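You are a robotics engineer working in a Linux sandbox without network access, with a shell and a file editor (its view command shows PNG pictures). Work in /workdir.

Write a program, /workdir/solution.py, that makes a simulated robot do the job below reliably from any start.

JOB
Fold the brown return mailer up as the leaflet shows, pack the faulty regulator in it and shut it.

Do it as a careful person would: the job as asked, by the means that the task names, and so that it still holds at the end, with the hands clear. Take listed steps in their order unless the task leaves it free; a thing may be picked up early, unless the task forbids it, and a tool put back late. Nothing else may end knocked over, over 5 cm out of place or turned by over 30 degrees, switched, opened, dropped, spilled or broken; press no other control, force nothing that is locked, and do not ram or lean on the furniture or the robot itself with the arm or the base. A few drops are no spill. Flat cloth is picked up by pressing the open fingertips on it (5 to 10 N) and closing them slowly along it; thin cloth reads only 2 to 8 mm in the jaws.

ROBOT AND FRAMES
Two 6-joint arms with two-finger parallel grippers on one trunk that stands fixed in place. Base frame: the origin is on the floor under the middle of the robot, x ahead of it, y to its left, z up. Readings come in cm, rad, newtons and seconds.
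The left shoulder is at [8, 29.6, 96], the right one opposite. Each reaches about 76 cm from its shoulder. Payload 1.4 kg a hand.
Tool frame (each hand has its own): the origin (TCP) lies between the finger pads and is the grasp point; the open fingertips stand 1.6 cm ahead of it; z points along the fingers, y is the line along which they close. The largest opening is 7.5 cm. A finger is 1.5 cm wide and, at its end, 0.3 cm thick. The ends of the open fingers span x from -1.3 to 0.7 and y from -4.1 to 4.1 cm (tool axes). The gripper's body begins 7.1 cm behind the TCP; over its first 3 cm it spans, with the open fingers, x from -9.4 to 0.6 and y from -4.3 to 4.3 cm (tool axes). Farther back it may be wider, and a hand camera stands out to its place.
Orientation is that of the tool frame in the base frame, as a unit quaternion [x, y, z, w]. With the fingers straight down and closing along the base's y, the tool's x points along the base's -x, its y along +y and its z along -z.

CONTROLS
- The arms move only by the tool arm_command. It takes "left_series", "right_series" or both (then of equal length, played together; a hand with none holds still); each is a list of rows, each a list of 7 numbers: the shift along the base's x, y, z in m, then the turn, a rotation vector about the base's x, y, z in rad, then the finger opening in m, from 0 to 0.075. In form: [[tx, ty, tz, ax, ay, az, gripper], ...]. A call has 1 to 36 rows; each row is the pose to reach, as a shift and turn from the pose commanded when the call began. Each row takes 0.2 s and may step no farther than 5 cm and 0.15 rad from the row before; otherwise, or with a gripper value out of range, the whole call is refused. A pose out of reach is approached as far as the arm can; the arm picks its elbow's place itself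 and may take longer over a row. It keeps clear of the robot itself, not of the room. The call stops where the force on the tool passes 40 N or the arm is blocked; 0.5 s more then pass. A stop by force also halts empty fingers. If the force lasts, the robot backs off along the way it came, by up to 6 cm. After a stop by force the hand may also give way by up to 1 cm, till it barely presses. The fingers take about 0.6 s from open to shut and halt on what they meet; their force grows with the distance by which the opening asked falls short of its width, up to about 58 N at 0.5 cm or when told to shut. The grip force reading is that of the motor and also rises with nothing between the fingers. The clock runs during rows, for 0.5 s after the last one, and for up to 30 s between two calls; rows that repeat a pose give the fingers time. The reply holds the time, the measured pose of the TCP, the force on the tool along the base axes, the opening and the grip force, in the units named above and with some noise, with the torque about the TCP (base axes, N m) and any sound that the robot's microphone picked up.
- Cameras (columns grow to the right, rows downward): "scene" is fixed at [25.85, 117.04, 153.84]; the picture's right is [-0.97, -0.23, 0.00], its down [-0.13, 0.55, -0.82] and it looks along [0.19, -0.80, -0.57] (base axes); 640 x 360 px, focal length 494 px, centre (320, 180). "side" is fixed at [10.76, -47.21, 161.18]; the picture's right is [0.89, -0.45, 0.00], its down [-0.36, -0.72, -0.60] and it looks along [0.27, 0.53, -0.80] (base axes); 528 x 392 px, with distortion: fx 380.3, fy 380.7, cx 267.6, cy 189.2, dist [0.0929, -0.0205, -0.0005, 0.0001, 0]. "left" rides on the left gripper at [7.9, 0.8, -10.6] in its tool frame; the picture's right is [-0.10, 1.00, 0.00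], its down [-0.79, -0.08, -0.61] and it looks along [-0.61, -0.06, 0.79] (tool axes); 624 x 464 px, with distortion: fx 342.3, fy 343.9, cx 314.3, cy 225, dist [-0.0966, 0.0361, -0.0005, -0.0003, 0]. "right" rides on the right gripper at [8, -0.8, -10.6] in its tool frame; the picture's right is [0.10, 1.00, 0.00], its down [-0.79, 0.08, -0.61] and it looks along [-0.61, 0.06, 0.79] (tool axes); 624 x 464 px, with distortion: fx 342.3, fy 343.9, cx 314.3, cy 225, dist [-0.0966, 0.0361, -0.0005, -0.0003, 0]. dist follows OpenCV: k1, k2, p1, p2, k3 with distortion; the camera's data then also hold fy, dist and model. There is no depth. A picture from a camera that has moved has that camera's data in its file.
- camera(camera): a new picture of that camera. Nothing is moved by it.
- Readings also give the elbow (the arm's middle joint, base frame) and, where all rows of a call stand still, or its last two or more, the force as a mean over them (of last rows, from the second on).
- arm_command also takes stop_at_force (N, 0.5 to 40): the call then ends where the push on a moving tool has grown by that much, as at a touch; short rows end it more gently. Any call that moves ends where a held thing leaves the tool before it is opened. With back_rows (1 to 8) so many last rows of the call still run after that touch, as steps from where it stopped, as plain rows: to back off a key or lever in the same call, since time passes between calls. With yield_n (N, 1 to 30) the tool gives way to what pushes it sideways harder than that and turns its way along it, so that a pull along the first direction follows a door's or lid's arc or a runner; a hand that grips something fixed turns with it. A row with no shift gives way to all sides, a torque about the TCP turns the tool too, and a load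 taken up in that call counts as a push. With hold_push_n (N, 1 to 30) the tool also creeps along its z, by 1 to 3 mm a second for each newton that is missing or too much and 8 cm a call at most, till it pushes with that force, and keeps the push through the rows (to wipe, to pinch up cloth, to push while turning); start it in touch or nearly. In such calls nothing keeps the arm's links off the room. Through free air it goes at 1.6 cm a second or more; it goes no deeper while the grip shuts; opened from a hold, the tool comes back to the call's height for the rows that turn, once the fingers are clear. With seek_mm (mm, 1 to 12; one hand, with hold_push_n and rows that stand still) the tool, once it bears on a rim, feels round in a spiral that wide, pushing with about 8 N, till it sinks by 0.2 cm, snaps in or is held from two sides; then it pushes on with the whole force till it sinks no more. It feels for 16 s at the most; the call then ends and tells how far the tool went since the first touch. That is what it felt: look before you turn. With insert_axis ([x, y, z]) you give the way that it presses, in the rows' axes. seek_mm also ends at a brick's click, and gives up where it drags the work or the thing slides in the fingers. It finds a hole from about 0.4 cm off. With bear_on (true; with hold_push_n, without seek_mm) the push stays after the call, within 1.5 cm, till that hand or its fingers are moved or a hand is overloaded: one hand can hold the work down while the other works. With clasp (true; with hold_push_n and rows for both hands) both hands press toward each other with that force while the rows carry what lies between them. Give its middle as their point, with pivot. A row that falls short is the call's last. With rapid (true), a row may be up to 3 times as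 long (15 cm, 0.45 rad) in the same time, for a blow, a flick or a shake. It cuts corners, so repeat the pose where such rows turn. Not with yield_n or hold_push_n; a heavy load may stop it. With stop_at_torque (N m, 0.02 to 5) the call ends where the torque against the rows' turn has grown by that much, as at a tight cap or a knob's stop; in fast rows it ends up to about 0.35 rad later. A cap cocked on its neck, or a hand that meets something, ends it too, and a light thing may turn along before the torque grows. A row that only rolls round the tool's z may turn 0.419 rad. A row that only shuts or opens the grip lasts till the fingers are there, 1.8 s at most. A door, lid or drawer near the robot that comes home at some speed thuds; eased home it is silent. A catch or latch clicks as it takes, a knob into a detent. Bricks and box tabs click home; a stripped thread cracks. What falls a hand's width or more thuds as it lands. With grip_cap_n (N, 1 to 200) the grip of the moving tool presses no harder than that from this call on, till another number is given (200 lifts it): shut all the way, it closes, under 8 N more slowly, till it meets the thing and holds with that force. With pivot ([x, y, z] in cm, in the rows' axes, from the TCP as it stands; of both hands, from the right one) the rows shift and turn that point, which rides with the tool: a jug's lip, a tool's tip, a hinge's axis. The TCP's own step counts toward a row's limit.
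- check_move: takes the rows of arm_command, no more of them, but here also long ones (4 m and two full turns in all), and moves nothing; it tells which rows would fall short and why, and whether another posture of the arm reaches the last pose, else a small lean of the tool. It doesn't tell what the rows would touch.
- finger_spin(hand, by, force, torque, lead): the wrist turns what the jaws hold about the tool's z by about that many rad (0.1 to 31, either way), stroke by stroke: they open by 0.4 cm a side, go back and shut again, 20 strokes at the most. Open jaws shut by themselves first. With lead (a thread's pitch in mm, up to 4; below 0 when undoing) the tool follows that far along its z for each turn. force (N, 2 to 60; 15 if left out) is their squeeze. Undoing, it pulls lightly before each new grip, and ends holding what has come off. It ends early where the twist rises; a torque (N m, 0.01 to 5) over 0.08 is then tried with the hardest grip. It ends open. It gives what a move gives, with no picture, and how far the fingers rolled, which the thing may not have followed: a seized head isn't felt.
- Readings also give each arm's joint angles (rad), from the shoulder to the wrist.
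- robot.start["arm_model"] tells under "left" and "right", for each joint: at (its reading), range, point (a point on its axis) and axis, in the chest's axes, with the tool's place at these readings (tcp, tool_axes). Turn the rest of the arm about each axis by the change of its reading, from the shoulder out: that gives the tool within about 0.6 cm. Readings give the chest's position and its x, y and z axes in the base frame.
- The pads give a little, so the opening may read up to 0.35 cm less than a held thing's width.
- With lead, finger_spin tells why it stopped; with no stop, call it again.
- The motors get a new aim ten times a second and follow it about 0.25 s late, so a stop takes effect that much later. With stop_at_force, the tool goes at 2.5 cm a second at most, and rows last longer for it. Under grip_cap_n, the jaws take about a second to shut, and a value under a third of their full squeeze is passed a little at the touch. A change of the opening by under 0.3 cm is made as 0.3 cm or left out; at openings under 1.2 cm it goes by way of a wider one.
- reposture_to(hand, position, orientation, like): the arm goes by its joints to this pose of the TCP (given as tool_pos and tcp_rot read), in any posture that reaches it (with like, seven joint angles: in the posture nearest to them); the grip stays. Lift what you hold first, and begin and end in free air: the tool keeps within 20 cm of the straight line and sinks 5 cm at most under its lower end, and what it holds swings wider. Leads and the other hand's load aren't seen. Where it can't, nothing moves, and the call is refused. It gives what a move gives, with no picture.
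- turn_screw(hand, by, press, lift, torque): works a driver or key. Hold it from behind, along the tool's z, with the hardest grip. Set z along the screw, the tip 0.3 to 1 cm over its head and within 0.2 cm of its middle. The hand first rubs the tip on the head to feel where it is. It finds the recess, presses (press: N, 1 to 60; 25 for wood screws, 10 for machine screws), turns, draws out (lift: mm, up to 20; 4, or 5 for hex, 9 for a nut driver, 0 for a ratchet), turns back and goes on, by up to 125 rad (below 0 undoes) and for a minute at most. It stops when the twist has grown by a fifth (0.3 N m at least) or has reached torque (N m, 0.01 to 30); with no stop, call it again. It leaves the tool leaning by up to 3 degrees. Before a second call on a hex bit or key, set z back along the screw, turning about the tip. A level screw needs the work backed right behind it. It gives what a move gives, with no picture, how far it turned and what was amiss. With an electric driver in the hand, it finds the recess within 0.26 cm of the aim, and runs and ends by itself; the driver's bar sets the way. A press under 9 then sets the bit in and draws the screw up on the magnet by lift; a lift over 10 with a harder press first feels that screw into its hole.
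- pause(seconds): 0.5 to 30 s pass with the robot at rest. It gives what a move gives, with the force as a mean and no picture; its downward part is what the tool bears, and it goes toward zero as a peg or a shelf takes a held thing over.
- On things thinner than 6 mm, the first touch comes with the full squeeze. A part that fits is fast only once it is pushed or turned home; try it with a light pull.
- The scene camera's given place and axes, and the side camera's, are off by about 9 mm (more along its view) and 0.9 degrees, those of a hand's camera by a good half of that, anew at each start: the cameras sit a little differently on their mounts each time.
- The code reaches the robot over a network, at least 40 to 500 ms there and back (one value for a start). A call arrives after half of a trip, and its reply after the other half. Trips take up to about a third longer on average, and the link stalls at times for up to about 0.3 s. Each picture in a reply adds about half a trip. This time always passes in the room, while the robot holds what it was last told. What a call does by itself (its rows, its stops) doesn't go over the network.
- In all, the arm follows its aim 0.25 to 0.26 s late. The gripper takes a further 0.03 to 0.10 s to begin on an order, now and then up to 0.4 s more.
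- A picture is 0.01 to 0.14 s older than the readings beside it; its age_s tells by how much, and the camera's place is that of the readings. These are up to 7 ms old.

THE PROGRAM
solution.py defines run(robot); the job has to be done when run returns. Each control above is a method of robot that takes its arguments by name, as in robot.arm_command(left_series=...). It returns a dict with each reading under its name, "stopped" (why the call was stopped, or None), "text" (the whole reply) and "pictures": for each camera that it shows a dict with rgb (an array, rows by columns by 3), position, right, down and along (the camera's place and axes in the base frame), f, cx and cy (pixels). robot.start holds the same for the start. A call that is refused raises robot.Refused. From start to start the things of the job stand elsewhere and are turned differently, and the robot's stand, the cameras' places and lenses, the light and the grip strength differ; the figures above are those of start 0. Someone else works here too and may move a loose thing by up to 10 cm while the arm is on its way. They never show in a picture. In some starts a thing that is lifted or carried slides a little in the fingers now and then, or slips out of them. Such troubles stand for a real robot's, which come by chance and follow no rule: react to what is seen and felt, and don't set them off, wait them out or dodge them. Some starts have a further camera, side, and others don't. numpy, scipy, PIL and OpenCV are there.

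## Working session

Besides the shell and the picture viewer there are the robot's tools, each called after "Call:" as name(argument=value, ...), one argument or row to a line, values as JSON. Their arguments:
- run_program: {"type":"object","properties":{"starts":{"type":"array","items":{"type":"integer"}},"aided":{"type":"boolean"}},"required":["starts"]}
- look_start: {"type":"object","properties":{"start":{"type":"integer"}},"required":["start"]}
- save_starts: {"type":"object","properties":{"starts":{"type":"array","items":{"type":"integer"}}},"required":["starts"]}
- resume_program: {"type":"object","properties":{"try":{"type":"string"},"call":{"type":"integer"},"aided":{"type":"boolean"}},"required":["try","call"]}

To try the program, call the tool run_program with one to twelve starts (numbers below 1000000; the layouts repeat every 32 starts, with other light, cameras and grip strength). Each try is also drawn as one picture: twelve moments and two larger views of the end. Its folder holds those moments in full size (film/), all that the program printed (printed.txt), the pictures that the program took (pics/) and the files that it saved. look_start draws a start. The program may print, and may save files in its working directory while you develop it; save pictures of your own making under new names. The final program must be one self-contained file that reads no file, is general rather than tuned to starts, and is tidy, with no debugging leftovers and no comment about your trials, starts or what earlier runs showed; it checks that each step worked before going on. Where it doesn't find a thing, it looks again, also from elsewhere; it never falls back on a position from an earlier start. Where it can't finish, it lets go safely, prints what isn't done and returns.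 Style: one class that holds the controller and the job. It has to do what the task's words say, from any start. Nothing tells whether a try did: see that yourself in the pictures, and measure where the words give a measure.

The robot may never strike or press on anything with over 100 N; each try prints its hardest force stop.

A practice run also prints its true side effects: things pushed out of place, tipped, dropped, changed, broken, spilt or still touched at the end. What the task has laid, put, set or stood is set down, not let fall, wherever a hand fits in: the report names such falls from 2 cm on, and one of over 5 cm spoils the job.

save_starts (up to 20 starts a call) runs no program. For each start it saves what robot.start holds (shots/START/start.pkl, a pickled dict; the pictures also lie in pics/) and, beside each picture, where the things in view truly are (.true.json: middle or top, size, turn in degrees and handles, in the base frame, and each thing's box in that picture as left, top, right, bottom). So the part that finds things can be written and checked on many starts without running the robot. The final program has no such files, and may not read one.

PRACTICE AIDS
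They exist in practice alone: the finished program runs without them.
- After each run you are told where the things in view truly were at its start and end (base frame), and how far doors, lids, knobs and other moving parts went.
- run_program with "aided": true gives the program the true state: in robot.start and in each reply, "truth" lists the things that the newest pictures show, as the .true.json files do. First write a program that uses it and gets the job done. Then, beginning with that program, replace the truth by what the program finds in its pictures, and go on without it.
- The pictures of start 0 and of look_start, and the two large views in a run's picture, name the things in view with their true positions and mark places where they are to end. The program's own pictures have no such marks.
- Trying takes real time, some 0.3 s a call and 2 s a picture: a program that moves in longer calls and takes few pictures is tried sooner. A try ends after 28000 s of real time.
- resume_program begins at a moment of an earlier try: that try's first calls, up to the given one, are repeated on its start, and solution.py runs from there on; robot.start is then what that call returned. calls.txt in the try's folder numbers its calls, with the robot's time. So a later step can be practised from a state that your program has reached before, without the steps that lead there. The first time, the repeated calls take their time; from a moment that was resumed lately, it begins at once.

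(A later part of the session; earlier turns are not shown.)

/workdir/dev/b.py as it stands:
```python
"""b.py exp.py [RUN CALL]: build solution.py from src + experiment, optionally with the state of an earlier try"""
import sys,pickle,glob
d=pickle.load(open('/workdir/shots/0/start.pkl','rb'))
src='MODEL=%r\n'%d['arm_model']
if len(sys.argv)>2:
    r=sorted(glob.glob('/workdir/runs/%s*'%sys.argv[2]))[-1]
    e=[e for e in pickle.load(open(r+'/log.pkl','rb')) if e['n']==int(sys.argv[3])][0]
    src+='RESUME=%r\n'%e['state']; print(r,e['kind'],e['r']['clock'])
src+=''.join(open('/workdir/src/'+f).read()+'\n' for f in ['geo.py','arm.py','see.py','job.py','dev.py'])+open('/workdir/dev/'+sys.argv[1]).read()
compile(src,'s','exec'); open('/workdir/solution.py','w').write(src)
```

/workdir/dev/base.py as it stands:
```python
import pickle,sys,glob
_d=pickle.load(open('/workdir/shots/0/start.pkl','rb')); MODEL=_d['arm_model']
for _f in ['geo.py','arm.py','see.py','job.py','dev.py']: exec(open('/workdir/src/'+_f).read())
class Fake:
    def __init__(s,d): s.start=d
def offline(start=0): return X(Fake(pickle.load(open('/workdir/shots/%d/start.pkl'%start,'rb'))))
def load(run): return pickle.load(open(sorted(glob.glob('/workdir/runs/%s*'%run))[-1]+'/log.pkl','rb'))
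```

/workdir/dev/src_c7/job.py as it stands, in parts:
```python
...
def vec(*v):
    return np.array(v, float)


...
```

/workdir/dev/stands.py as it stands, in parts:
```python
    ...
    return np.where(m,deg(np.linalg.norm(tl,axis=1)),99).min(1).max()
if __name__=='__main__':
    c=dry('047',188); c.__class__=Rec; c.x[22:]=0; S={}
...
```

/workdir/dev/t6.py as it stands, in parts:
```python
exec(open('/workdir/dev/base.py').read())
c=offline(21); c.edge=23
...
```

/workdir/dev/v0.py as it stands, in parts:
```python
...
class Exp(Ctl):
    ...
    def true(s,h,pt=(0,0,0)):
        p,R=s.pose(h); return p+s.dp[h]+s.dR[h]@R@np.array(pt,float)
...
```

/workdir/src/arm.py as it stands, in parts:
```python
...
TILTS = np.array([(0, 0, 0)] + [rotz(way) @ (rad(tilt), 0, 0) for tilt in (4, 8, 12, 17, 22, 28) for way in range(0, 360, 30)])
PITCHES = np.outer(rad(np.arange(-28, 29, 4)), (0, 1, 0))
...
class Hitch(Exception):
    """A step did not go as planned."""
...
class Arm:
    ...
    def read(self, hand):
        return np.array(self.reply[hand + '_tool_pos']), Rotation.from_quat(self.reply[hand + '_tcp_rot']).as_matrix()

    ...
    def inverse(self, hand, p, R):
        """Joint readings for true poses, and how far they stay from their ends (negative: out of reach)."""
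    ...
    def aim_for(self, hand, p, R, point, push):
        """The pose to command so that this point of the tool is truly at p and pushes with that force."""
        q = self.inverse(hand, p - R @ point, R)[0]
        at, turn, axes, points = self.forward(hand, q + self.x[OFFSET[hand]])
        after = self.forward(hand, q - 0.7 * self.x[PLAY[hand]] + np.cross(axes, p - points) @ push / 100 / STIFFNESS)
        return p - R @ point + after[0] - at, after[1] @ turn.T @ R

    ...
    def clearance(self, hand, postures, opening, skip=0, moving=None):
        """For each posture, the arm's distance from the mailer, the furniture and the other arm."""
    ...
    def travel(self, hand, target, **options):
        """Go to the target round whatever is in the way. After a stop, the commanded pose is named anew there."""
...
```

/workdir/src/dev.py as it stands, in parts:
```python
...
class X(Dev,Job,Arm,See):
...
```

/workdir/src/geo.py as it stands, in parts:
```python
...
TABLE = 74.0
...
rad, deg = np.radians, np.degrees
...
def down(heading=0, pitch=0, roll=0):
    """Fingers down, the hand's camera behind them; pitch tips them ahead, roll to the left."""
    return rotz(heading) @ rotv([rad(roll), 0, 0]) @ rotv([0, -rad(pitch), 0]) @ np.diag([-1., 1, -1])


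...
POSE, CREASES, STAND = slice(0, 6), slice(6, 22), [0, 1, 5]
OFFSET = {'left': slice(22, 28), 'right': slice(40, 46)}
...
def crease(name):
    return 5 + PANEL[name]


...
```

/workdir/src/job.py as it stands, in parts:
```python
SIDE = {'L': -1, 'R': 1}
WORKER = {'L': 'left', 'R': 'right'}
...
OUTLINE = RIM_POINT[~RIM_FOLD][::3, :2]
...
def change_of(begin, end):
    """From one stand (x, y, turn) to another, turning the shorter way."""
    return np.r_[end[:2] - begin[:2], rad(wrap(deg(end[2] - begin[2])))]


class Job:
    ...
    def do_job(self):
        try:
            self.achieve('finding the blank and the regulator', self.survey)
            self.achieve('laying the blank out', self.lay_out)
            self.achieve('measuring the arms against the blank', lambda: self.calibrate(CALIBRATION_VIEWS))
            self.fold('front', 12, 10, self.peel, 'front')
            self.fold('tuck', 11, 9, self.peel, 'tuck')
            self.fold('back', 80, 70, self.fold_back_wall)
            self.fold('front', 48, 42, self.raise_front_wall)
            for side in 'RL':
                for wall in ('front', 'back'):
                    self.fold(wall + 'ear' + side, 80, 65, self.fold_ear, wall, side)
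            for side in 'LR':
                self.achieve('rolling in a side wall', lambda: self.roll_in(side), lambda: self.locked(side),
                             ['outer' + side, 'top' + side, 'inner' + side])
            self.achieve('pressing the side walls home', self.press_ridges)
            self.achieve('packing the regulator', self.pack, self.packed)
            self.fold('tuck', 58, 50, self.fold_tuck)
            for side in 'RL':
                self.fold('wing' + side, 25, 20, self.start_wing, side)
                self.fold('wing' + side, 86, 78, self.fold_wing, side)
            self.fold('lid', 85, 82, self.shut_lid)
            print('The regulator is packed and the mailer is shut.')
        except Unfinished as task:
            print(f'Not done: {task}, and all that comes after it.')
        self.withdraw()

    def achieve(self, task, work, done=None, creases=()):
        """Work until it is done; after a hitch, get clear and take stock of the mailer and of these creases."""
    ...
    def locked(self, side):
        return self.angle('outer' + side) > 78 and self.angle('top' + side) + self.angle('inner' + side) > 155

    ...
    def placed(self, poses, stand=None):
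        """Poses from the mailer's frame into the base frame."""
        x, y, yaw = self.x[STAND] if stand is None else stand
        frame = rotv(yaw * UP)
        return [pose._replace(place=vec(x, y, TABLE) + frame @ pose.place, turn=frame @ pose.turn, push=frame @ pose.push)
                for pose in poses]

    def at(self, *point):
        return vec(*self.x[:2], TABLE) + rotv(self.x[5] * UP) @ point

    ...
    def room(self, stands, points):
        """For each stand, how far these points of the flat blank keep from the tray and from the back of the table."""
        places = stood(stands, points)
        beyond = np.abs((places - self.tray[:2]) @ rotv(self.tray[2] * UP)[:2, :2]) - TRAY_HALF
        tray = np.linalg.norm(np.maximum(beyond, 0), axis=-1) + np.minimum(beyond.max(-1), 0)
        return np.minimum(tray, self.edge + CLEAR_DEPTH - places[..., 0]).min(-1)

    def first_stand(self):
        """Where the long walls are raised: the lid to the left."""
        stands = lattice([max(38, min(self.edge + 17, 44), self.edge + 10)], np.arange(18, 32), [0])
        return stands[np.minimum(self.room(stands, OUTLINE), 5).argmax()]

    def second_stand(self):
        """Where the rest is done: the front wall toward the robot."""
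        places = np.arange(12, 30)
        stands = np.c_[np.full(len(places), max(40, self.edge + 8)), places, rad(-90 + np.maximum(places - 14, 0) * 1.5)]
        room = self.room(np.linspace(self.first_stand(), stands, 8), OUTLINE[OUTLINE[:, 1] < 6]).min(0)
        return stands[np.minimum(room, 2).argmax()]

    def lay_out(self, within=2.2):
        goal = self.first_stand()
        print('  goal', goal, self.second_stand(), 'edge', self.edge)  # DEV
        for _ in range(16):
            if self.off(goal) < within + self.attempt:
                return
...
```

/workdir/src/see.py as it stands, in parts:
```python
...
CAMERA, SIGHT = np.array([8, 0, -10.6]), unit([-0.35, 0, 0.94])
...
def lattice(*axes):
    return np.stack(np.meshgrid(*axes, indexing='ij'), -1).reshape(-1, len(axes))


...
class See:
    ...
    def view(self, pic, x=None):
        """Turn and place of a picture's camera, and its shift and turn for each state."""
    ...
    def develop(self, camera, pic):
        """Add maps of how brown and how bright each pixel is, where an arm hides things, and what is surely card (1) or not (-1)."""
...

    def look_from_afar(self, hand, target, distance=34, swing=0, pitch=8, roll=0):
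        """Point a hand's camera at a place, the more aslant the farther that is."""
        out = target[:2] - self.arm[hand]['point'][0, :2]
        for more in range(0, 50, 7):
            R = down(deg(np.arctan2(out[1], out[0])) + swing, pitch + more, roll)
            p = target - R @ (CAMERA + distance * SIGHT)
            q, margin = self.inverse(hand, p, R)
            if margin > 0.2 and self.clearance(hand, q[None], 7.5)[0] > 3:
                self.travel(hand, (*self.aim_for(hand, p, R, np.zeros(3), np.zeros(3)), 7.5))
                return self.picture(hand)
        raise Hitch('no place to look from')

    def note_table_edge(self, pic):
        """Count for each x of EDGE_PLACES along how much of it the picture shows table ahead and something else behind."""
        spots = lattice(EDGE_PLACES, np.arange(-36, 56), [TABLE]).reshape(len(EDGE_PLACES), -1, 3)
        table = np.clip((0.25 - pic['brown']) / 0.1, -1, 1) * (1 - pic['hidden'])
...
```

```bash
    def start_wing(self, side, peak=72):
        hand, name = WORKER[side], 'wing' + side

        def grip(*where):
            return self.flap_grip(side, name, (10.0, 16.6), 60, *where)

        def poses():
            rest = max(self.angle(name), 15)
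            way = [grip(rest, out, opening) for out, opening in ((8, 4.5), (4, 4.5), (0, 4.5), (0, 0), (0, 0), (0, 0))]
            way += [grip(a) for a in np.r_[np.linspace(rest, peak, 8), np.linspace(peak, 38, 5)]]
            return way + [grip(38, 0, 3)] * 3 + [grip(38, 6, 3)]
        self.hold_front(other_hand(hand), 35)
        way = self.approach(hand, poses, 'lid', True)
        self.move(hand, *way[:5], step=2)
        self.check_pinch(hand)
        self.move(hand, *way[5:], step=2)
        self.look(hand, **{name: 35}, lid=self.angle('lid'))

    def fold_wing(self, side):
        """Slide the open fingers over wing and lid from the side, so that one finger backs the lid."""
        hand, s, name, peak = WORKER[side], SIDE[side], 'wing' + side, 148 + 4 * self.attempt
        turn = down(90 + s * 80, 70)

        def pose(a, behind=0.0, slack=0.0, force=0.0):
            R, t = self.panel(name, **{name: a})
            lid, origin = self.panel('lid')
            place = R @ (s * np.interp(a, [90, 150], [11.2, 11.5]), 16.0, -CARD / 2 - behind) + t
            opening = min((place - origin) @ lid[:, 2] + CARD / 2 + slack, 7.5)
            return Pose(place, turn, opening, vec(0.3, s * opening / 2, 1.6), force * R[:, 2] * (1, a < 90, 1))

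        def poses():
            rest = self.angle(name)
            begin, end = pose(rest, 0.8, 2.5), pose(75, 0, 1.5)
            way = [backed_off(begin, 5), begin]
            way += [pose(a, 0, np.interp(a, [45, 90, 105], [2, 0.7, 0]), np.interp(a - rest, [0, 35], [2, 7])) for a in np.linspace(rest, peak, 16)]
            return way + [pose(130, 0, 0.4), pose(105, 0, 1), end, backed_off(end, 6)]
        self.hold_front(other_hand(hand), 35)
        way = self.approach(hand, poses, 'lid')
        self.move(hand, *way[:-4])
        self.wait(10)
        self.peek(hand)  # DEV
        self.move(hand, *way[-4:])
        self.look(hand, **{name: 90}, lid=self.angle('lid'))

    def back_stop(self, side):
        """Set the fingers on the table behind the mailer, to keep it from sliding."""
        hand, s = WORKER[side], SIDE[side]
        touch = Pose(vec(s * 5.5, 6.5, 0), down(90 + s * 5, 3, s * 48), push=-4 * UP)
        away = shifted(touch, 0, 1, 1)._replace(push=0 * UP)
        way = self.approach(hand, lambda: [backed_off(away, 8), away, touch, touch, touch._replace(push=-22 * UP)], 'back')
        self.move(hand, *way, step=1)

    def shut_lid(self, side='L', x=4.5):
        """Swing the lid down, one finger on it and the other guiding the tuck in behind the front wall."""
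        hand, s = WORKER[side], SIDE[side]

        def pose(lid, tuck, lean, slack=0.0, above=0.0):
            turn = down(90 + s * 90, 20, -s * lean)
            R, t = self.panel('lid', lid=lid)
            front, closing = self.on_panel('tuck', (x, 25.1, -CARD / 2), lid=lid, tuck=tuck), -s * turn[:, 1]
            opening = min(((R @ (x, 21.92, -CARD / 2) + t - front) @ R[:, 2]) / (closing @ R[:, 2]) + slack, 7.5)
            return Pose(front + above * UP, turn, opening, finger(s, opening))

        def on_lid(a, lean, force):
            return Pose(self.on_panel('lid', (x, 19.6, -CARD / 2), lid=a), down(90 + s * 90, 20, -s * lean), 5.0, finger(-s, 5.0), -force * UP)

        def poses():
            lid, tuck = self.angle('lid'), self.angle('tuck')
            way = [pose(lid, tuck, 0, 1.5, 4), pose(lid, tuck, 0, 1.5), pose(lid + 3, 82, 0, 1.2), pose(lid + 6, 92, 0, 0.8)]
            way += [pose(a, np.interp(a, [6, 30, 55, 67, 74], [92, 102, 113, 113, 106]), np.interp(a, [0, 30, 67], [0, 5, 38]),
                         np.interp(a, [6, 20], [0.8, 0])) for a in np.linspace(lid + 10, 74, 17)]
            if lid > 66:
                way = [shifted(on_lid(lid, 30, 0), 0, 0, 5)]
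            return way + [on_lid(*step) for step in ((75, 30, 2), (78, 20, 4), (82, 10, 5), (86, 3, 6), (90, 0, 8), (91, 0, 12))]
        self.withdraw()
        self.back_stop('R' if side == 'L' else 'L')
        way = self.approach(hand, poses, 'lid')
        self.move(hand, *way[:-9], step=1.5); self.peek(hand); self.move(hand, *way[-9:-6], step=1.5); self.peek(hand); way = way[-6:]  # DEV
        self.move(hand, *way, step=1.5)
        self.wait(10)
        self.peek(hand)  # DEV
        self.expect(crease('lid'), rad(90), rad(3))
        self.expect(crease('tuck'), rad(90), rad(1))
        for each in (hand, other_hand(hand)):
            self.lift_off(each)
        self.park(other_hand(hand))
        self.wait(10)
        self.overview(hand, lid=90)
EOF
python3 - <<'EOF'
import re
p='/workdir/src/see.py'; s=open(p).read()
a=s.index("\n    def scan(self"); b=s.index("    def look_from_afar")
s=s[:a]+'''    def scan(self, pic, x, name, guess):
        """Try a crease at every angle, with some favour for the one expected."""
        x, angles = x.copy(), np.r_[guess, np.arange(-36, 125, 6)]
        scores = []
        for angle in angles:
            x[crease(name)] = rad(angle)
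            scores.append(self.support(pic, x, 5) - min(((angle - guess) / 8) ** 2, 8))
        return rad(angles[np.argmax(scores)])

    def track(self, pic, guesses, stand):
        """Fit the estimate to a hand's picture, beginning at this stand; False if that doesn't come out right."""
        before, begin = (self.x.copy(), self.P.copy()), self.x.copy()
        begin[STAND] += change_of(self.x[STAND], stand)
        if guesses:
            begin[STAND] = self.fit(pic, begin)[0][STAND]
        for name, guess in guesses.items():
            begin[crease(name)] = self.scan(pic, begin, name, guess)
            self.expect(crease(name), begin[crease(name)], rad(5))
        x, information = self.fit(pic, begin)
        self.surprise = (x - self.x) @ np.linalg.solve(self.P, x - self.x)  # DEV
        if (x - self.x) @ np.linalg.solve(self.P, x - self.x) > 40:
            self.expect(STAND, begin[STAND], (1.5, 1.5, rad(4)))
            x, information = self.fit(pic, begin)
        right, wrong = self.overlap(pic, x)
        self.seen = right, wrong  # DEV
        good = wrong < 40 + 0.2 * right
        self.x, self.P = (x, np.linalg.inv(information)) if good else before
        return good

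    def update(self, pic, guesses, reach=0, swing=0, touched=True):
        """Take in a hand's picture, first searching so far around; the guesses are for creases that have just been worked."""
        self.moved_on(pic['camera'])
        if touched:
            self.loosen(STAND, vec(0.3, 0.3, rad(1)))
            self.loosen(np.arange(STATES)[CREASES], np.where(np.abs(self.x[CREASES]) > 0.1, rad(1), rad(0.1)))
        for name, guess in guesses.items():
            self.expect(crease(name), rad(guess), rad(20))
        if not reach and self.track(pic, guesses, self.x[STAND]):
            return True
        stand, score = self.search(pic, self.x[STAND], reach or 12, swing or 32)
        self.found = stand * (1, 1, 57.3), score  # DEV
        return score > (0.3 if swing > 90 else 0.1) and self.track(pic, guesses, stand)

    def picture(self, camera):
        self.call('camera', camera=camera)
        return self.develop(camera, self.reply['pictures'][camera])

    def look(self, hand, **guesses):
        found = self.update(self.picture(hand), guesses)
        self.compare(hand, guesses)  # DEV
        if not found:
            raise Hitch('the mailer is not as expected')

'''+s[b:]
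s=s.replace('''    def edge_votes(self, pic):
        """For each x of EDGE_PLACES, along how much of it the picture shows table ahead and something else behind."""''','''    def note_table_edge(self, pic):
        """Count for each x of EDGE_PLACES along how much of it the picture shows table ahead and something else behind."""''')
s=s.replace('''        return (np.maximum(np.minimum(ahead, -behind), 0) * clear).sum(1)''','''        self.edge_votes += (np.maximum(np.minimum(ahead, -behind), 0) * clear).sum(1)
        if self.tray is None and self.edge_votes.max() > 5:
            self.edge = EDGE_PLACES[np.convolve(self.edge_votes, [1, 2, 3, 2, 1], 'same').argmax()]''')
s=s.replace("def find_label(self, pic, height=77.5):","def find_label(self, pic):").replace("(height - view[1][2])","(LABEL_HEIGHT - view[1][2])")
s=s.replace("return middle, deg(np.arctan2(axes[1, 1], axes[0, 1]))","return np.r_[middle, np.arctan2(axes[1, 1], axes[0, 1])]")
s=s.replace("EDGE_PLACES = np.arange(16, 44, 0.5)\n","EDGE_PLACES = np.arange(16, 44, 0.5)\nLABEL_HEIGHT = TABLE + 3.1\n")
s=s.replace("self.edge, self.tray, self.grey = 22.0, None, {}","self.edge, self.edge_votes, self.grey = 22.0, np.zeros(len(EDGE_PLACES)), {}\n        self.tray = self.regulator = None")
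s=s.replace("self.tray.mean(0)","self.tray[:2]")
open(p,'w').write(s)

p='/workdir/src/arm.py'; s=open(p).read()
s=s.replace('''class Arm:
''','''class Unfinished(Exception):
    """A step failed at every attempt."""


class Arm:
''')
s=s.replace("self.obstacles, self.adrift = [], set(HANDS)","self.obstacles, self.adrift, self.random = {'mounting plate': MOUNTING_PLATE}, set(HANDS), np.random.default_rng(0)\n        self.holder, self.clicks, self.attempt = None, 0, 0")
s=s.replace("for low, high in [MOUNTING_PLATE] + self.obstacles:","for low, high in self.obstacles.values():")
s=s.replace("random, scale = np.random.default_rng(0), ","random, scale = self.random, ")
s=s.replace('''    # ---- motion

''','''    # ---- motion

    def call(self, control, **arguments):
        self.reply = getattr(self.robot, control)(**arguments)
        self.clicks += sum(line.count('click') for line in self.reply['text'].splitlines() if line.startswith('heard'))
        self.note(control, arguments)  # DEV

    def wait(self, seconds):
        self.call('pause', seconds=seconds)

''')
s=s.replace("self.reply = self.robot.arm_command(**call, **options)","self.call('arm_command', **call, **options)")
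s=s.replace("            self.note('move')  # DEV\n","            self.restate()  # DEV\n")
s=s.replace('''            self.reply = self.robot.reposture_to(hand=hand, position=p.tolist(), orientation=Rotation.from_matrix(R).as_quat().tolist(),
                                                 like=self.reply[hand + '_joint angles'])
            self.adrift.remove(hand)
            self.note('move'); print('   resync', hand, p - self.read(hand)[0])  # DEV
''','''            self.call('reposture_to', hand=hand, position=p.tolist(), orientation=Rotation.from_matrix(R).as_quat().tolist(),
                      like=self.reply[hand + '_joint angles'])
            self.adrift.remove(hand)
            self.restate()  # DEV
''')
s=s[:s.index("\n    def rows_after")]
open(p,'w').write(s)

p='/workdir/src/dev.py'; s=open(p).read()
s=s[:s.index("class Dev:")]+'''class Dev:
    n=0; last={}; truth=None; seen=(0,0); found=None; surprise=0; PEEK=True
    def start_dev(self):
        self.log=[]
        if 'RESUME' in globals(): self.__dict__.update(pickle.loads(RESUME))
    def state(self): return pickle.dumps({k:v for k,v in self.__dict__.items() if k not in('log','robot','reply','arm','truth')})
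    def note(self,control,args):
        self.n+=1; r=self.reply; kw={}
        if control=='camera':
            self.truth=r.get('truth'); kw=dict(cam=args['camera'],tag='',pic=r['pictures'][args['camera']],truth=self.truth)
        else:
            extra=[l for l in r['text'].split('\\n') if not l.startswith(('left_','right_','clock','chest')) and 'joints allow' not in l and 'stops so far' not in l]
            if extra: print('  #%d'%self.n,[l[:110] for l in extra])
        import sys; f=sys._getframe(); st=[]
        while f: st.append(f.f_code.co_name); f=f.f_back
        self.log.append(dict(kind='pic' if kw else 'move',n=self.n,state=self.state(),stack=st[2:8],r={k:v for k,v in r.items() if k not in('pictures','arm_model')},**kw))
    def restate(self):
        if self.log: self.log[-1]['state']=self.state()
    def save(self): pickle.dump(self.log,open('log.pkl','wb'))
    def changes(self,ang):
        ch={k:ang[k] for k in PANEL if k in ang and abs(ang[k]-self.last.get(k,0))>2.5}; self.last=dict(self.last,**ch)
        return ' '.join('%s %.0f'%kv for kv in ch.items())
    def peek(self,cam):
        if not self.PEEK or self.truth is None: return
        self.call('camera',camera=cam); pose,ang=true_state(self.truth); self.log[-1]['tag']='peek'
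        print('#%d peek'%self.n,cam[0],'' if pose is None or not pose[4] else 'tilt %d'%pose[4],self.changes(ang),'F',rotv([0,0,-self.x[5]])@self.force(cam),'w',self.reply[cam+'_width']); self.restate()
    def trouble(self):
        import traceback,sys
        print('   at #%d'%self.n,'>'.join(f.name for f in traceback.extract_tb(sys.exc_info()[2])[1:]))
    def compare(self,cam,guesses):
        pose,ang=true_state(self.truth); s=''
        if pose is not None:
            s='err(%.1f %.1f %.1f)%s '%(self.x[0]-pose[0],self.x[1]-pose[1],wrap(deg(self.x[5])-pose[3]),' t%d'%pose[4] if pose[4] else '')
        s+=self.changes(ang)+' | '+' '.join('%s%s=%.0f'%(k,'' if abs(self.angle(k)-ang.get(k,self.angle(k)))<6 else '!(%.0f)'%ang[k],self.angle(k)) for k in list(PANEL)[1:] if k in guesses or abs(self.angle(k)-ang.get(k,self.angle(k)))>6)
        print('#%d'%self.n,cam[0],'(%.1f %.1f %.0f)'%(*self.x[:2],deg(self.x[5])),s,'%d/%d s%.0f'%(*self.seen,self.surprise),'' if self.found is None else 'f%.2f'%self.found[1]); self.found=None; self.restate()
    def compare_regulator(self):
        t=[t for t in self.truth or [] if 'faulty' in t['name'] and 'centre' in t]
        print('#%d reg'%self.n,self.regulator*(1,1,57.3),np.array(self.label),t and (t[0]['centre'],t[0]['yaw'],t[0]['tilt'])); self.restate()
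    def inB(self,p): return rotv([0,0,-self.x[5]])@(p-np.r_[self.x[:2],TABLE])
class X(Dev,Job,Arm,See):
    def __init__(self,robot):
        self.start_arms(robot); self.start_estimate(); self.start_dev()
'''
open(p,'w').write(s)
EOF
cat > dev/full.py <<'EOF'
def run(robot):
    c=X(robot)
    try: c.do_job()
    finally: c.save()
EOF
python3 dev/b.py full.py; python3 - <<'EOF'
import json,glob
f=glob.glob('/workdir/shots/0/pics/*scene.true.json') or glob.glob('/workdir/shots/0/*scene*.true.json')
d=json.load(open(f[0])); 
for t in (d if isinstance(d,list) else d.get('things',d)):
    if 'now' not in t: print(str(t)[:260])
EOF
```

```text
{'name': 'brown return mailer', 'centre': [43.1, 24.0, 74.1], 'size': [18.6, 11.3, 0.3], 'yaw': 34.0, 'tilt': 0, 'foot_top_z': [74.0, 74.3], 'box': [306, 209, 394, 256]}
{'name': 'faulty regulator', 'centre': [49.6, -11.9, 76.0], 'size': [10.8, 5.2, 3.2], 'yaw': -152.0, 'tilt': 0, 'foot_top_z': [74.4, 77.6], 'box': [332, 142, 367, 156]}
{'name': 'brown return mailer inside', 'top': [42.8, 24.4, 74.3], 'size': [14.2, 8.6], 'yaw': 34.0}
```

```bash
cd /workdir
cat > dev/dryall.py <<'EOF'
"""offline dry run of the whole job with ideal physics: reach, clearance, strokes"""
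exec(open('/workdir/dev/base.py').read())
import json,io,contextlib,time,os
class Refused(Exception): pass
Fake.Refused=Refused
class Dry(X):
    adrift=property(lambda s:set(),lambda s,v:None)
    def note(s,*a,**k): pass
    def restate(s): pass
    def wait(s,t): pass
    def check_pinch(s,h): pass
    def insist(s,*a): pass
    def picture(s,h): return None
    def find_label(s,p): return s.regulator
    def calibrate(s,v): pass
    def look(s,h,**g):
        for k,v in g.items(): s.x[crease(k)]=rad(v)
    def overview(s,h,target=(0,2,5),**g):
        s.look(h,**g); s.look_from_afar(h,s.at(*target),32)
    def find_mailer(s,**g): 
        if s.tray is None: s.err=np.abs(change_of(s.x[STAND],s.true)*(1,1,57.3)); s.x[STAND]=s.true
    def find_regulator(s):
        if s.regulator is None: s.regulator=s.reg
        s.look_from_afar('right',vec(*s.regulator[:2],77),22,pitch=-8)
        s.obstacles['regulator']=vec(*s.regulator[:2]-4,TABLE),vec(*s.regulator[:2]+4,TABLE+3.8)
    def drag(s,c,**k):
        X.drag(s,c); s.strokes+=1; s.minroom=min(s.minroom,s.room(s.x[STAND],OUTLINE))
    def go(s,ways,**k):
        for h,w in ways.items():
            rows=s.rows(h,w,3,.13); p,R,g=rows[-1]; s.aim[h]=p,R; s.opening[h]=g
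            q=s.inverse(h,p,R)[0]+s.x[OFFSET[h]]
            s.reply=dict(s.reply); s.reply[h+'_tool_pos']=p; s.reply[h+'_tcp_rot']=Rotation.from_matrix(R).as_quat(); s.reply[h+'_joint angles']=np.insert(q,2,0); s.reply[h+'_width']=5.08 if g==0 and sys._getframe(2).f_code.co_name=='pack' else g
            s.clicks=2
    def plan(s,h,poses,moving=None,*a,**k):
        f=sys._getframe(1); f=f.f_back if f.f_code.co_name=='approach' else f
        try: return X.plan(s,h,poses,moving,*a,**k)
        finally:
            key=f.f_code.co_name+str(f.f_locals.get('name',f.f_locals.get('side','')))+h[0]
            s.worst[key]=s.planned
def dry(n):
    c=Dry(Fake(pickle.load(open('/workdir/shots/%d/start.pkl'%n,'rb'))))
    T={t['name']:t for f in glob.glob('/workdir/shots/%d/**/*.true.json'%n,recursive=True) for t in (lambda d:d if isinstance(d,list) else d['things'])(json.load(open(f)))}
    m,r=T['brown return mailer'],T['faulty regulator']
    c.true=vec(*m['centre'][:2],rad(m['yaw'])); c.reg=vec(*r['centre'][:2],rad(r['yaw'])); c.strokes=0; c.minroom=99; c.worst={}
    return c
if __name__=='__main__':
  for n in map(int,sys.argv[1:]):
    c=dry(n); out=io.StringIO(); t=time.time()
    with contextlib.redirect_stdout(out): c.do_job()
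    L=out.getvalue().split('\n'); open('/workdir/dev/dry%d.txt'%n,'w').write(out.getvalue())
    print(n,'err',c.err.round(),'e%.0f'%c.edge,'A',c.first_stand()[:2],'B',c.second_stand()*(1,1,57.3),'str',c.strokes,'room %.1f'%c.minroom,'%.0fs'%(time.time()-t),[l for l in L if l.startswith('Not done')],
          ' '.join('%s:%.0f/%.2f/%.1f'%(k,*v) for k,v in c.worst.items() if v[0]>17 or v[1]<.05 or v[2]<-1))
EOF
python3 dev/dryall.py 21 0
```

```text
21 err [0. 0. 2.] e22 A [39.5 18. ] B [ 40.    12.   -90.01] str 1 room 2.1 16s ['Not done: folding the crease "tuck", and all that comes after it.'] fold_tuckRr:8/-0.02/3.4
0 err [1. 0. 0.] e25 A [42. 18.] B [ 40.    17.   -85.51] str 1 room 3.3 8s ['Not done: folding the crease "frontearL", and all that comes after it.'] 
```

```bash
cd /workdir; tail -15 dev/dry21.txt; tail -12 dev/dry0.txt
```

```text
   label [ 47.3  -27.8    0.09] [ 47.3  -27.8    0.09]
   plan right None tilt 4 margin 0.76 gap -0.9 6 9
   grip 5.08
Trouble while packing the regulator: no place to look from
   at #0 pack>find_regulator>look_from_afar
== folding the crease "tuck" 0
Trouble while folding the crease "tuck": out of reach
   at #0 <lambda>>fold_tuck>approach>plan>plan
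Trouble while folding the crease "tuck": out of reach
   at #0 <lambda>>fold_tuck>approach>plan>plan
Trouble while folding the crease "tuck": out of reach
   at #0 <lambda>>fold_tuck>approach>plan>plan
Trouble while folding the crease "tuck": out of reach
   at #0 <lambda>>fold_tuck>approach>plan>plan
Not done: folding the crease "tuck", and all that comes after it.
== folding the crease "frontearR" 0
== folding the crease "backearR" 0
== folding the crease "frontearL" 0
Trouble while folding the crease "frontearL": no place to look from
   at #0 <lambda>>fold_ear>hold_front>overview>look_from_afar
Trouble while folding the crease "frontearL": no place to look from
   at #0 <lambda>>fold_ear>hold_front>overview>look_from_afar
Trouble while folding the crease "frontearL": no place to look from
   at #0 <lambda>>fold_ear>hold_front>overview>look_from_afar
Trouble while folding the crease "frontearL": no place to look from
   at #0 <lambda>>fold_ear>hold_front>overview>look_from_afar
Not done: folding the crease "frontearL", and all that comes after it.
```

```bash
cd /workdir; python3 - <<'EOF'
p='/workdir/src/see.py'; s=open(p).read()
a=s.index("    def look_from_afar"); b=s.index("    def note_table_edge")
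s=s[:a]+'''    def look_from_afar(self, hand, target, distance=34, swing=0, pitch=8, roll=0):
        """Point a hand's camera at a place, as nearly from this side and distance as the arm can."""
        out = target[:2] - self.arm[hand]['point'][0, :2]
        changes = lattice([0, -20, 20, -40, 40], np.arange(0, 50, 7), [0, -15, 15], [0, -5, 5, 10])
        views = changes[np.argsort(np.linalg.norm(changes / (2, 1, 1, 0.4), axis=1))] + (swing, pitch, roll, distance)
        R = np.array([down(deg(np.arctan2(out[1], out[0])) + view[0], *view[1:3]) for view in views])
        p = target - R @ CAMERA - views[:, 3:] * (R @ SIGHT)
        q, margin = self.inverse(hand, p, R)
        usable = np.flatnonzero((margin > 0.2) & (self.clearance(hand, q, 7.5) > 3))
        if not len(usable):
            raise Hitch('no place to look from')
        self.travel(hand, (*self.aim_for(hand, p[usable[0]], R[usable[0]], np.zeros(3), np.zeros(3)), 7.5))
        return self.picture(hand)

'''+s[b:]
open(p,'w').write(s)
EOF
cat > dev/stands.py <<'EOF'
import sys
exec(open('/workdir/dev/dryall.py').read().split("if __name__")[0])
class Got(Exception): pass
class Rec(Dry):
    def approach(self,h,make,moving=None,pinch=False,**k): self.got=(h,make(),moving,pinch); raise Got
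    def hold_front(s,*a,real=False):
        if real: X.hold_front(s,*a)
    def square_back_wall(s,*a,real=False):
        if real: X.square_back_wall(s,*a)
    def back_stop(s,*a,real=False):
        if real: X.back_stop(s,*a)
    def off(s,g): return 0
    def release(s,h): pass
    def park(s,h): pass
    def lay_out(s,*a): pass
def record(c,f,*a,real=False,**ang):
    setang(c,**ang)
    try: f(*a,real=True) if real else f(*a)
    except Got: pass
    return c.got
def setang(c,**a):
    for k,v in a.items(): c.x[crease(k)]=rad(v)
def need(c,got,stand):
    "least tilt (deg) with joint margin > .08, ignoring clearance"
    h,poses,moving,pinch=got
    place,turn,opening,point,push=(np.array(k) for k in zip(*c.placed(poses,stand)))
    tl=PITCHES if pinch else TILTS; R=Rotation.from_rotvec(tl).as_matrix(); R=turn[:,None]@R if pinch else R@turn[:,None]
    m=c.inverse(h,place[:,None]-(R@point[:,None,:,None])[...,0],R)[1]>.06
    if pinch: m=m.all(0)[None]
    return np.where(m,deg(np.linalg.norm(tl,axis=1)),99).min(1).max()
def table(S,stands):
    print(' '*14,' '.join('%6s'%k for k in S))
    for st in stands: print('%3d %3d %4d  '%tuple(st),' '.join('%6s'%('%.0f'%need(c,g,st*(1,1,rad(1)))).replace('99','X') for g in S.values()))
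c=dry(21); c.__class__=Rec; c.tray=c.reg; c.x[:2]=40,12; S={}; A={}
A['peelF']=record(c,c.peel,'front'); A['peelT']=record(c,c.peel,'tuck'); A['back']=record(c,c.fold_back_wall,tuck=18,front=20); A['pin']=record(c,c.pin_floor,'right',(-1,-4),down(0,20,55))
A['raiseR']=record(c,c.raise_front_wall,'right',back=90); A['raiseL']=record(c,c.raise_front_wall,'left'); A['holdL']=record(c,c.hold_front,'left',real=True,front=57)
for sd in 'LR':
    s=SIDE[sd]; h=WORKER[sd]; setang(c,tuck=20,front=60)
    S['hold'+sd]=record(c,c.hold_front,h,real=True)
    S['fear'+sd]=record(c,c.fold_ear,'front',sd,front=90)
    S['bear'+sd]=record(c,c.fold_ear,'back',sd,**{'backear'+sd:-30})
    if sd=='L': S['sq'+sd]=record(c,c.square_back_wall,sd,real=True)
    S['roll'+sd]=record(c,c.roll_in,sd)
    S['tuck'+sd]=record(c,c.fold_tuck,sd)
    S['wing1'+sd]=record(c,c.start_wing,sd)
    S['wing2'+sd]=record(c,c.fold_wing,sd,**{'wing'+sd:35})
    S['stop'+sd]=record(c,c.back_stop,sd,real=True)
    S['shut'+sd]=record(c,c.shut_lid,sd,tuck=65)
if __name__=='__main__':
    table(A,lattice([38,43,48],[12,18,26],[0,20]))
    table(S,lattice([40,46],[0,12,18,25],[-100,-90,-78]))
EOF
python3 dev/stands.py
```

```text
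                peelF  peelT   back    pin raiseR raiseL  holdL
 38  12    0        0      0      0      0      0      8      0
 38  12   20        0      0      0      0      0      X     12
 38  18    0        0      0      0      0      0      0      0
 38  18   20        0      0      0      0      0     24      0
 38  26    0        0      0      8      0      X      0      0
 38  26   20        0      0      0      0      8      0      0
 43  12    0        0      0      0      0      0      8      0
 43  12   20        0      0      0      0      0      X     20
 43  18    0        0      0      0      0      4      0      0
 43  18   20        0      0      0      0      0     24      0
 43  26    0        0      0     12      0      X      0      0
 43  26   20        0      0      0      0     12      4      0
 48  12    0        0      0      0      0      0     12      0
 48  12   20        0      0      0      0      0      X     28
 48  18    0        0      0      0      0     12      0      0
 48  18   20        0      0      0      0      0     28      8
 48  26    0        0      0     17      0      X      0      0
 48  26   20        0      0      0      4     20      8      0
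                holdL  fearL  bearL    sqL  rollL  tuckL wing1L wing2L  stopL  shutL  holdR  fearR  bearR  rollR  tuckR wing1R wing2R  stopR  shutR
 40   0 -100        0      0      0      0      0      X      0      0      0      8      0      0      0      0      X      0      0      0      0
 40   0  -90        0      0      0      0      0      X      0      0      0      8      0      0      0      0      X      0      0      0      0
 40   0  -78        0      0      0      0      0      X      0      0      0      8      0      0      4      0      X      0      0      0      4
 40  12 -100        0      0      8     22      0      X      0     12      4      0      0      0      0      0      X      0      0      0      8
 40  12  -90        0      0      0      8      0      X      0      4      0      0      0      0      0      0      X      0      0      0     12
 40  12  -78        0      0      0      0      0      X      0      0      0      0      0      0      4      0      0      0      0      8     17
 40  18 -100        0      0     17      X      0      X     12     28      8      0      0      0      0      0     24      0      0      0     17
 40  18  -90        0      0      4     17      0      X      0     17      0      0      0      0      0      0      4      0      0      0     22
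 40  18  -78        0      0      0      8      0      X      0      4      0      0      0      0      8      0      0      0      0     12     28
 40  25 -100        4      0     22      X      0      X     28      X     17      0      4      0      0      8      0      0      0      0     28
 40  25  -90        0      0     12      X      0      X     16      X      8      0      4      0      0      4      0      0      0      8      X
 40  25  -78        0      0      0     22      0      X      4     17      0      0      4      0     17      4      0      0      0     28      X
 46   0 -100        0      0     17      8      0      8      0      0     17     22      0      0      0      0      X      0      0      0      4
 46   0  -90        0      0      0      0      0      X      0      0      0     17      0      0      0      0      X      0      0      0      8
 46   0  -78        0      0      0      0      0      X      0      0      0     17      0      0     22      0     12      0      0     17     17
 46  12 -100        0      0     28     22      0      X      4     17     22      8      0      0      0      0     28      0      0      0     17
 46  12  -90        0      0      8      8      0      X      0      0      4      8      0      0      0      0      0      0      0      4     22
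 46  12  -78        0      0      0      0      0      X      0      0      0      8      0      0     22      0      0      0      0     22     28
 46  18 -100        0      0      X      X      0      X     28      X     22      8      0      0      0      0      0      0      0      0     28
 46  18  -90        0      0     17     22      0      X      0     12     12      4      0      0      4      0      0      0      0     12     28
 46  18  -78        0      0      0      0      0      X      0      0      0      4      0      0     28      0      0      0      0      X      X
 46  25 -100        0      0      X      X      8      X      X      X     28      8     12      0      0     12      0      0      0      8      X
 46  25  -90        0      0     28      X      0      X     20     28     17      4     12      0     12     12      0      0      0     28      X
 46  25  -78        0      0     12     17      0      X      0      8      4      4     20      0      X     12      0      0      0      X      X
```

```bash
cd /workdir; cat > dev/st2.py <<'EOF'
__name__='x'
exec(open('/workdir/dev/stands.py').read())
del S['tuckL'],S['shutR'],S['stopL']
for x in (39,41,43,45.5):
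    for y in (9,12,15,18,21,24):
        row=[]
        for yaw in (-94,-90,-86,-82,-78,-74):
            v={k:need(c,g,vec(x,y,rad(yaw))) for k,g in S.items()}; k=max(v,key=v.get); row.append('%2.0f %-6s'%(v[k],k if v[k] else ''))
        print(x,y,' | '.join(row))
for n in range(32):
    d=dry(n); d.x[STAND]=d.true
    for cam,p in d.reply['pictures'].items(): d.note_table_edge(d.develop(cam,p))
    d.tray=d.reg; A,B=d.first_stand(),d.second_stand()
    print(n,d.edge,A[:2],(B*(1,1,57.3)).round(),end=';  ' if n%3<2 else '\n')
EOF
python3 dev/st2.py
```

```text
39 9 99 tuckR  | 99 tuckR  | 99 tuckR  | 99 tuckR  |  4 tuckR  |  8 bearR 
39 12 99 tuckR  | 99 tuckR  | 99 tuckR  |  8 tuckR  |  4 stopR  |  8 bearR 
39 15 99 tuckR  | 99 tuckR  | 99 tuckR  |  4 sqL    |  8 stopR  | 12 bearR 
39 18 28 tuckR  | 24 tuckR  | 17 sqL    | 12 sqL    | 12 stopR  | 17 stopR 
39 21 28 sqL    | 28 sqL    | 22 sqL    | 17 sqL    | 17 stopR  | 22 stopR 
39 24 99 sqL    | 99 sqL    | 28 sqL    | 28 sqL    | 22 stopR  | 28 stopR 
41 9 99 tuckR  | 99 tuckR  | 99 tuckR  |  4 tuckR  |  8 stopR  | 12 bearR 
41 12 99 tuckR  | 99 tuckR  |  4 sqL    |  4 stopR  |  8 bearR  | 17 bearR 
41 15 99 tuckR  | 99 tuckR  |  8 sqL    |  8 stopR  | 12 stopR  | 17 bearR 
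41 18 28 sqL    | 17 sqL    | 17 sqL    | 12 stopR  | 17 stopR  | 22 bearR 
41 21 99 sqL    | 22 sqL    | 22 sqL    | 17 sqL    | 22 stopR  | 28 bearR 
41 24 99 sqL    | 99 sqL    | 28 sqL    | 22 sqL    | 28 stopR  | 99 stopR 
43 9 99 tuckR  | 99 tuckR  |  4 shutL  |  8 stopR  | 12 bearR  | 22 bearR 
43 12 99 tuckR  |  8 tuckR  |  4 shutL  |  8 stopR  | 17 stopR  | 22 bearR 
43 15 24 tuckR  | 12 sqL    |  8 sqL    | 12 stopR  | 17 bearR  | 22 bearR 
43 18 99 sqL    | 22 sqL    | 12 sqL    | 17 stopR  | 22 stopR  | 28 bearR 
43 21 99 sqL    | 28 sqL    | 17 sqL    | 22 stopR  | 28 stopR  | 99 bearR 
43 24 99 sqL    | 99 sqL    | 28 sqL    | 28 stopR  | 99 stopR  | 99 bearR 
45.5 9 99 tuckR  |  8 shutL  |  8 shutL  | 12 bearR  | 22 bearR  | 28 bearR 
45.5 12 17 bearL  |  8 bearL  | 12 stopR  | 17 stopR  | 22 bearR  | 28 bearR 
45.5 15 22 sqL    | 12 bearL  | 12 stopR  | 22 stopR  | 28 bearR  | 99 bearR 
45.5 18 99 sqL    | 22 sqL    | 17 sqL    | 28 stopR  | 99 stopR  | 99 bearR 
45.5 21 99 sqL    | 99 sqL    | 22 sqL    | 28 stopR  | 99 bearR  | 99 bearR 
45.5 24 99 sqL    | 99 sqL    | 28 sqL    | 99 stopR  | 99 bearR  | 99 bearR 
0 25.0 [42. 18.] [ 40.  17. -86.];  1 31.5 [44 18] [ 40.  12. -90.];  2 21.5 [38.5 18. ] [ 40.  15. -89.]
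3 33.5 [44 18] [ 42.  12. -90.];  4 23.5 [40.5 18. ] [ 40.  12. -90.];  5 26.5 [43.5 18. ] [ 40.  14. -90.]
6 22.5 [39.5 18. ] [ 40.  12. -90.];  7 28.0 [44 18] [ 40.  18. -84.];  8 37.5 [47.5 18. ] [ 46.  12. -90.]
9 29.0 [44 18] [ 40.  12. -90.];  10 20.0 [38 18] [ 40.  18. -84.];  11 27.0 [44. 18.] [ 40.  15. -89.]
12 33.5 [44 18] [ 42.  14. -90.];  13 23.5 [40.5 18. ] [ 40.  24. -75.];  14 23.5 [40.5 18. ] [ 40.  12. -90.]
15 32.5 [44 20] [ 40.  27. -71.];  16 31.5 [44 18] [ 40.  12. -90.];  17 25.5 [42.5 18. ] [ 40.  12. -90.]
18 25.5 [42.5 18. ] [ 40.  14. -90.];  19 32.5 [44 18] [ 40.  12. -90.];  20 32.5 [44 18] [ 40.  12. -90.]
21 22.5 [39.5 18. ] [ 40.  12. -90.];  22 23.5 [40.5 18. ] [ 40.  12. -90.];  23 32.5 [44 18] [ 40.  22. -78.]
24 27.5 [44 18] [ 40.  12. -90.];  25 33.5 [44 18] [ 42.  14. -90.];  26 26.5 [43.5 18. ] [ 40.  12. -90.]
27 27.0 [44. 18.] [ 40.  15. -89.];  28 26.5 [43.5 18. ] [ 40.  12. -90.];  29 24.5 [41.5 18. ] [ 40.  12. -90.]
30 32.5 [44 18] [ 40.  17. -86.];  31 29.0 [44 18] [ 40.  12. -90.];  
```

```bash
cd /workdir; python3 - <<'EOF'
p='/workdir/src/job.py'; s=open(p).read()
a=s.index("    def second_stand"); b=s.index("    def lay_out")
s=s[:a]+'''    def second_stand(self):
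        """Where the rest is done: the front wall toward the robot, as near the middle as the tray allows."""
        y = np.arange(11, 30)
        x = np.maximum(np.interp(y, [12, 24], [42, 39.5]), self.edge + 7.5)
        stands = np.c_[x, y, rad(-84 - 1.3 * (x - 42))]
        if self.locked('R'):
            room = self.room(stands, OUTLINE[(OUTLINE[:, 1] < 10) & (OUTLINE[:, 0] < 12)])
        else:
            room = self.room(np.linspace(self.first_stand(), stands, 8), OUTLINE[OUTLINE[:, 1] < 6]).min(0)
        return stands[np.minimum(room, 1.5).argmax()]

'''+s[b:]
s=s.replace("""            for side in 'LR':
                self.achieve('rolling""","""            for side in 'RL':
                self.achieve('rolling""")
open(p,'w').write(s)
EOF
(python3 dev/dryall.py $(seq 0 15) > /tmp/d1.txt 2>&1 &  python3 dev/dryall.py $(seq 16 31) > /tmp/d2.txt 2>&1; wait); cat /tmp/d1.txt /tmp/d2.txt | cut -c1-260
```

```text
0 err [1. 0. 0.] e25 A [42. 18.] B [ 42.    11.   -84.01] str 1 room 3.3 21s [] 
1 err [0. 0. 1.] e32 A [44 18] B [ 42.    11.   -84.01] str 3 room 4.1 23s [] raise_front_wallr:4/0.04/1.0
2 err [1. 0. 1.] e22 A [38.5 18. ] B [ 42.    11.   -84.01] str 3 room 0.4 21s [] 
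3 err [0. 0. 0.] e34 A [44 18] B [ 42.    11.   -84.01] str 3 room 3.4 22s [] 
4 err [1. 2. 0.] e24 A [40.5 18. ] B [ 42.    11.   -84.01] str 1 room 3.3 20s [] dragr:28/1.03/-1.9
5 err [1. 0. 0.] e26 A [43.5 18. ] B [ 42.    11.   -84.01] str 2 room 3.3 20s [] 
6 err [0. 0. 1.] e22 A [39.5 18. ] B [ 42.    11.   -84.01] str 2 room 3.3 22s [] 
7 err [0. 1. 1.] e28 A [44 18] B [ 42.    11.   -84.01] str 2 room 2.8 21s [] 
8 err [1. 2. 0.] e38 A [47.5 18. ] B [ 45.    11.   -87.91] str 2 room 7.2 21s [] 
9 err [1. 1. 0.] e29 A [44 18] B [ 42.    11.   -84.01] str 2 room 3.3 22s [] 
10 err [1. 0. 1.] e20 A [38 18] B [ 42.    11.   -84.01] str 3 room 2.6 22s [] 
11 err [3. 1. 0.] e27 A [44. 18.] B [ 42.    11.   -84.01] str 3 room 3.6 21s [] 
12 err [2. 2. 0.] e34 A [44 18] B [ 42.    11.   -84.01] str 3 room 0.7 20s [] 
13 err [0. 1. 0.] e24 A [40.5 18. ] B [ 42.    11.   -84.01] str 1 room 3.5 19s [] 
14 err [1. 1. 0.] e24 A [40.5 18. ] B [ 42.    11.   -84.01] str 3 room 3.5 22s [] 
15 err [1. 2. 0.] e32 A [44 20] B [ 41.17  16.   -82.92] str 4 room 6.4 20s [] 
16 err [1. 3. 0.] e32 A [44 18] B [ 42.    11.   -84.01] str 6 room 3.4 27s [] 
17 err [1. 2. 1.] e26 A [42.5 18. ] B [ 42.    11.   -84.01] str 3 room 2.0 23s [] 
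18 err [0. 1. 2.] e26 A [42.5 18. ] B [ 42.    11.   -84.01] str 3 room 2.6 22s [] 
19 err [0. 2. 0.] e32 A [44 18] B [ 42.    11.   -84.01] str 3 room 4.8 22s [] 
20 err [0. 1. 0.] e32 A [44 18] B [ 42.    11.   -84.01] str 2 room 4.8 20s [] packr:16/0.54/-2.0
21 err [0. 0. 2.] e22 A [39.5 18. ] B [ 42.    11.   -84.01] str 1 room 2.1 20s [] 
22 err [2. 3. 1.] e22 A [38.5 18. ] B [ 42.    11.   -84.01] str 3 room 3.6 23s [] 
23 err [0. 1. 1.] e32 A [44 18] B [ 42.    11.   -84.01] str 3 room 0.5 22s [] packr:4/0.26/-2.8
24 err [1. 0. 0.] e28 A [44 18] B [ 42.    11.   -84.01] str 1 room 4.0 19s [] 
25 err [0. 1. 1.] e34 A [44 18] B [ 42.    11.   -84.01] str 4 room 1.6 22s [] raise_front_wallr:4/0.03/1.0
26 err [1. 2. 0.] e26 A [43.5 18. ] B [ 42.    11.   -84.01] str 2 room 2.3 7s ['Not done: folding the crease "front", and all that comes after it.'] raise_front_wallr:4/0.02/1.0
27 err [1. 2. 0.] e27 A [44. 18.] B [ 42.    11.   -84.01] str 3 room 3.5 20s [] raise_front_wallr:4/0.02/1.0
28 err [0. 0. 0.] e26 A [43.5 18. ] B [ 42.    11.   -84.01] str 3 room 3.5 24s [] 
29 err [1. 0. 1.] e24 A [41.5 18. ] B [ 42.    11.   -84.01] str 2 room 3.6 19s [] 
30 err [1. 0. 0.] e32 A [44 18] B [ 42.    11.   -84.01] str 4 room -0.1 23s [] 
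31 err [2. 2. 1.] e29 A [44 18] B [ 42.    11.   -84.01] str 2 room 3.6 6s ['Not done: folding the crease "front", and all that comes after it.'] raise_front_wallr:4/0.01/1.0
```

```bash
cd /workdir; cat > dev/st3.py <<'EOF'
__name__='x'
exec(open('/workdir/dev/stands.py').read())
def best(c,got,stand):
    h,poses,moving,pinch=got
    place,turn,opening,point,push=(np.array(k) for k in zip(*c.placed(poses,stand)))
    tl=(PITCHES if pinch else TILTS); tl=tl[np.linalg.norm(tl,axis=1)<rad(8.5)]; R=Rotation.from_rotvec(tl).as_matrix(); R=turn[:,None]@R if pinch else R@turn[:,None]
    m=c.inverse(h,place[:,None]-(R@point[:,None,:,None])[...,0],R)[1]
    return m.min(0).max() if pinch else m.max(1).min()
print(list(A))
for x in (38,44,48):
  for y in (13,16,19,22):
    print(x,y,' | '.join(' '.join('%3.0f'%(100*best(c,A[k],vec(x,y,rad(yaw)))) for k in ('back','pin','raiseR','raiseL','holdL')) for yaw in (-5,0,5,10)))
EOF
python3 dev/st3.py
```

```text
['peelF', 'peelT', 'back', 'pin', 'raiseR', 'raiseL', 'holdL']
38 13  56  66  49  32  66 |  67  73  58  14  54 |  67  82  66  -5  43 |  57  92  74 -41  31
38 16  45  74  45  40  67 |  56  80  54  31  65 |  66  89  60  14  54 |  62  98  70  -3  44
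38 19  33  83  19  42  68 |  45  89  42  37  65 |  55  97  49  30  63 |  64 103  62  15  55
38 22  21  90 -26  46  68 |  33  96  -2  42  64 |  44 104  21  37  61 |  54 107  41  31  60
44 13  48  89  52  44  69 |  63  98  59  20  56 |  69 101  73 -21  42 |  71  95  83 -42  27
44 16  36  96  32  48  80 |  52 104  53  40  68 |  66 106  58  17  55 |  70  99  69 -15  42
44 19  22 100 -11  51  80 |  40 107  12  48  79 |  54 104  32  37  67 |  67 101  50  15  54
44 22   4  97 -56  54  78 |  26 101 -32  51  78 |  42  98 -10  48  77 |  55  95   9  35  66
48 13  40 106  45  48  69 |  59 107  59  14  54 |  70  99  65 -30  37 |  72  92  76 -73  10
48 16  25 106   6  51  81 |  46 104  26  44  67 |  63 100  45  13  53 |  70  96  61 -29  36
48 19   4 101 -36  52  83 |  32  98 -14  48  79 |  51  95   5  39  65 |  67  92  23   9  51
48 22 -27  95 -82  54  88 |  15  92 -58  51  83 |  37  89 -37  48  77 |  55  85 -18  34  63
```

```bash
cd /workdir; python3 - <<'EOF'
p='/workdir/src/job.py'; s=open(p).read()
s=s.replace("""        stands = lattice([max(38, min(self.edge + 17, 44), self.edge + 10)], np.arange(18, 32), [0])
""","""        y = np.arange(15, 30)
        stands = np.c_[np.full(len(y), max(np.clip(self.edge + 17, 38, 43), self.edge + 10)), y, rad(y - 12)]
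""")
open(p,'w').write(s)
EOF
python3 dev/dryall.py 26 15 | cut -c1-200; python3 dev/b.py full.py
```

```text
26 err [1. 2. 0.] e26 A [43. 15.] B [ 42.    11.   -84.01] str 3 room -0.3 19s [] 
15 err [1. 2. 0.] e32 A [43. 20.] B [ 41.17  16.   -82.92] str 5 room 6.1 19s [] 
```

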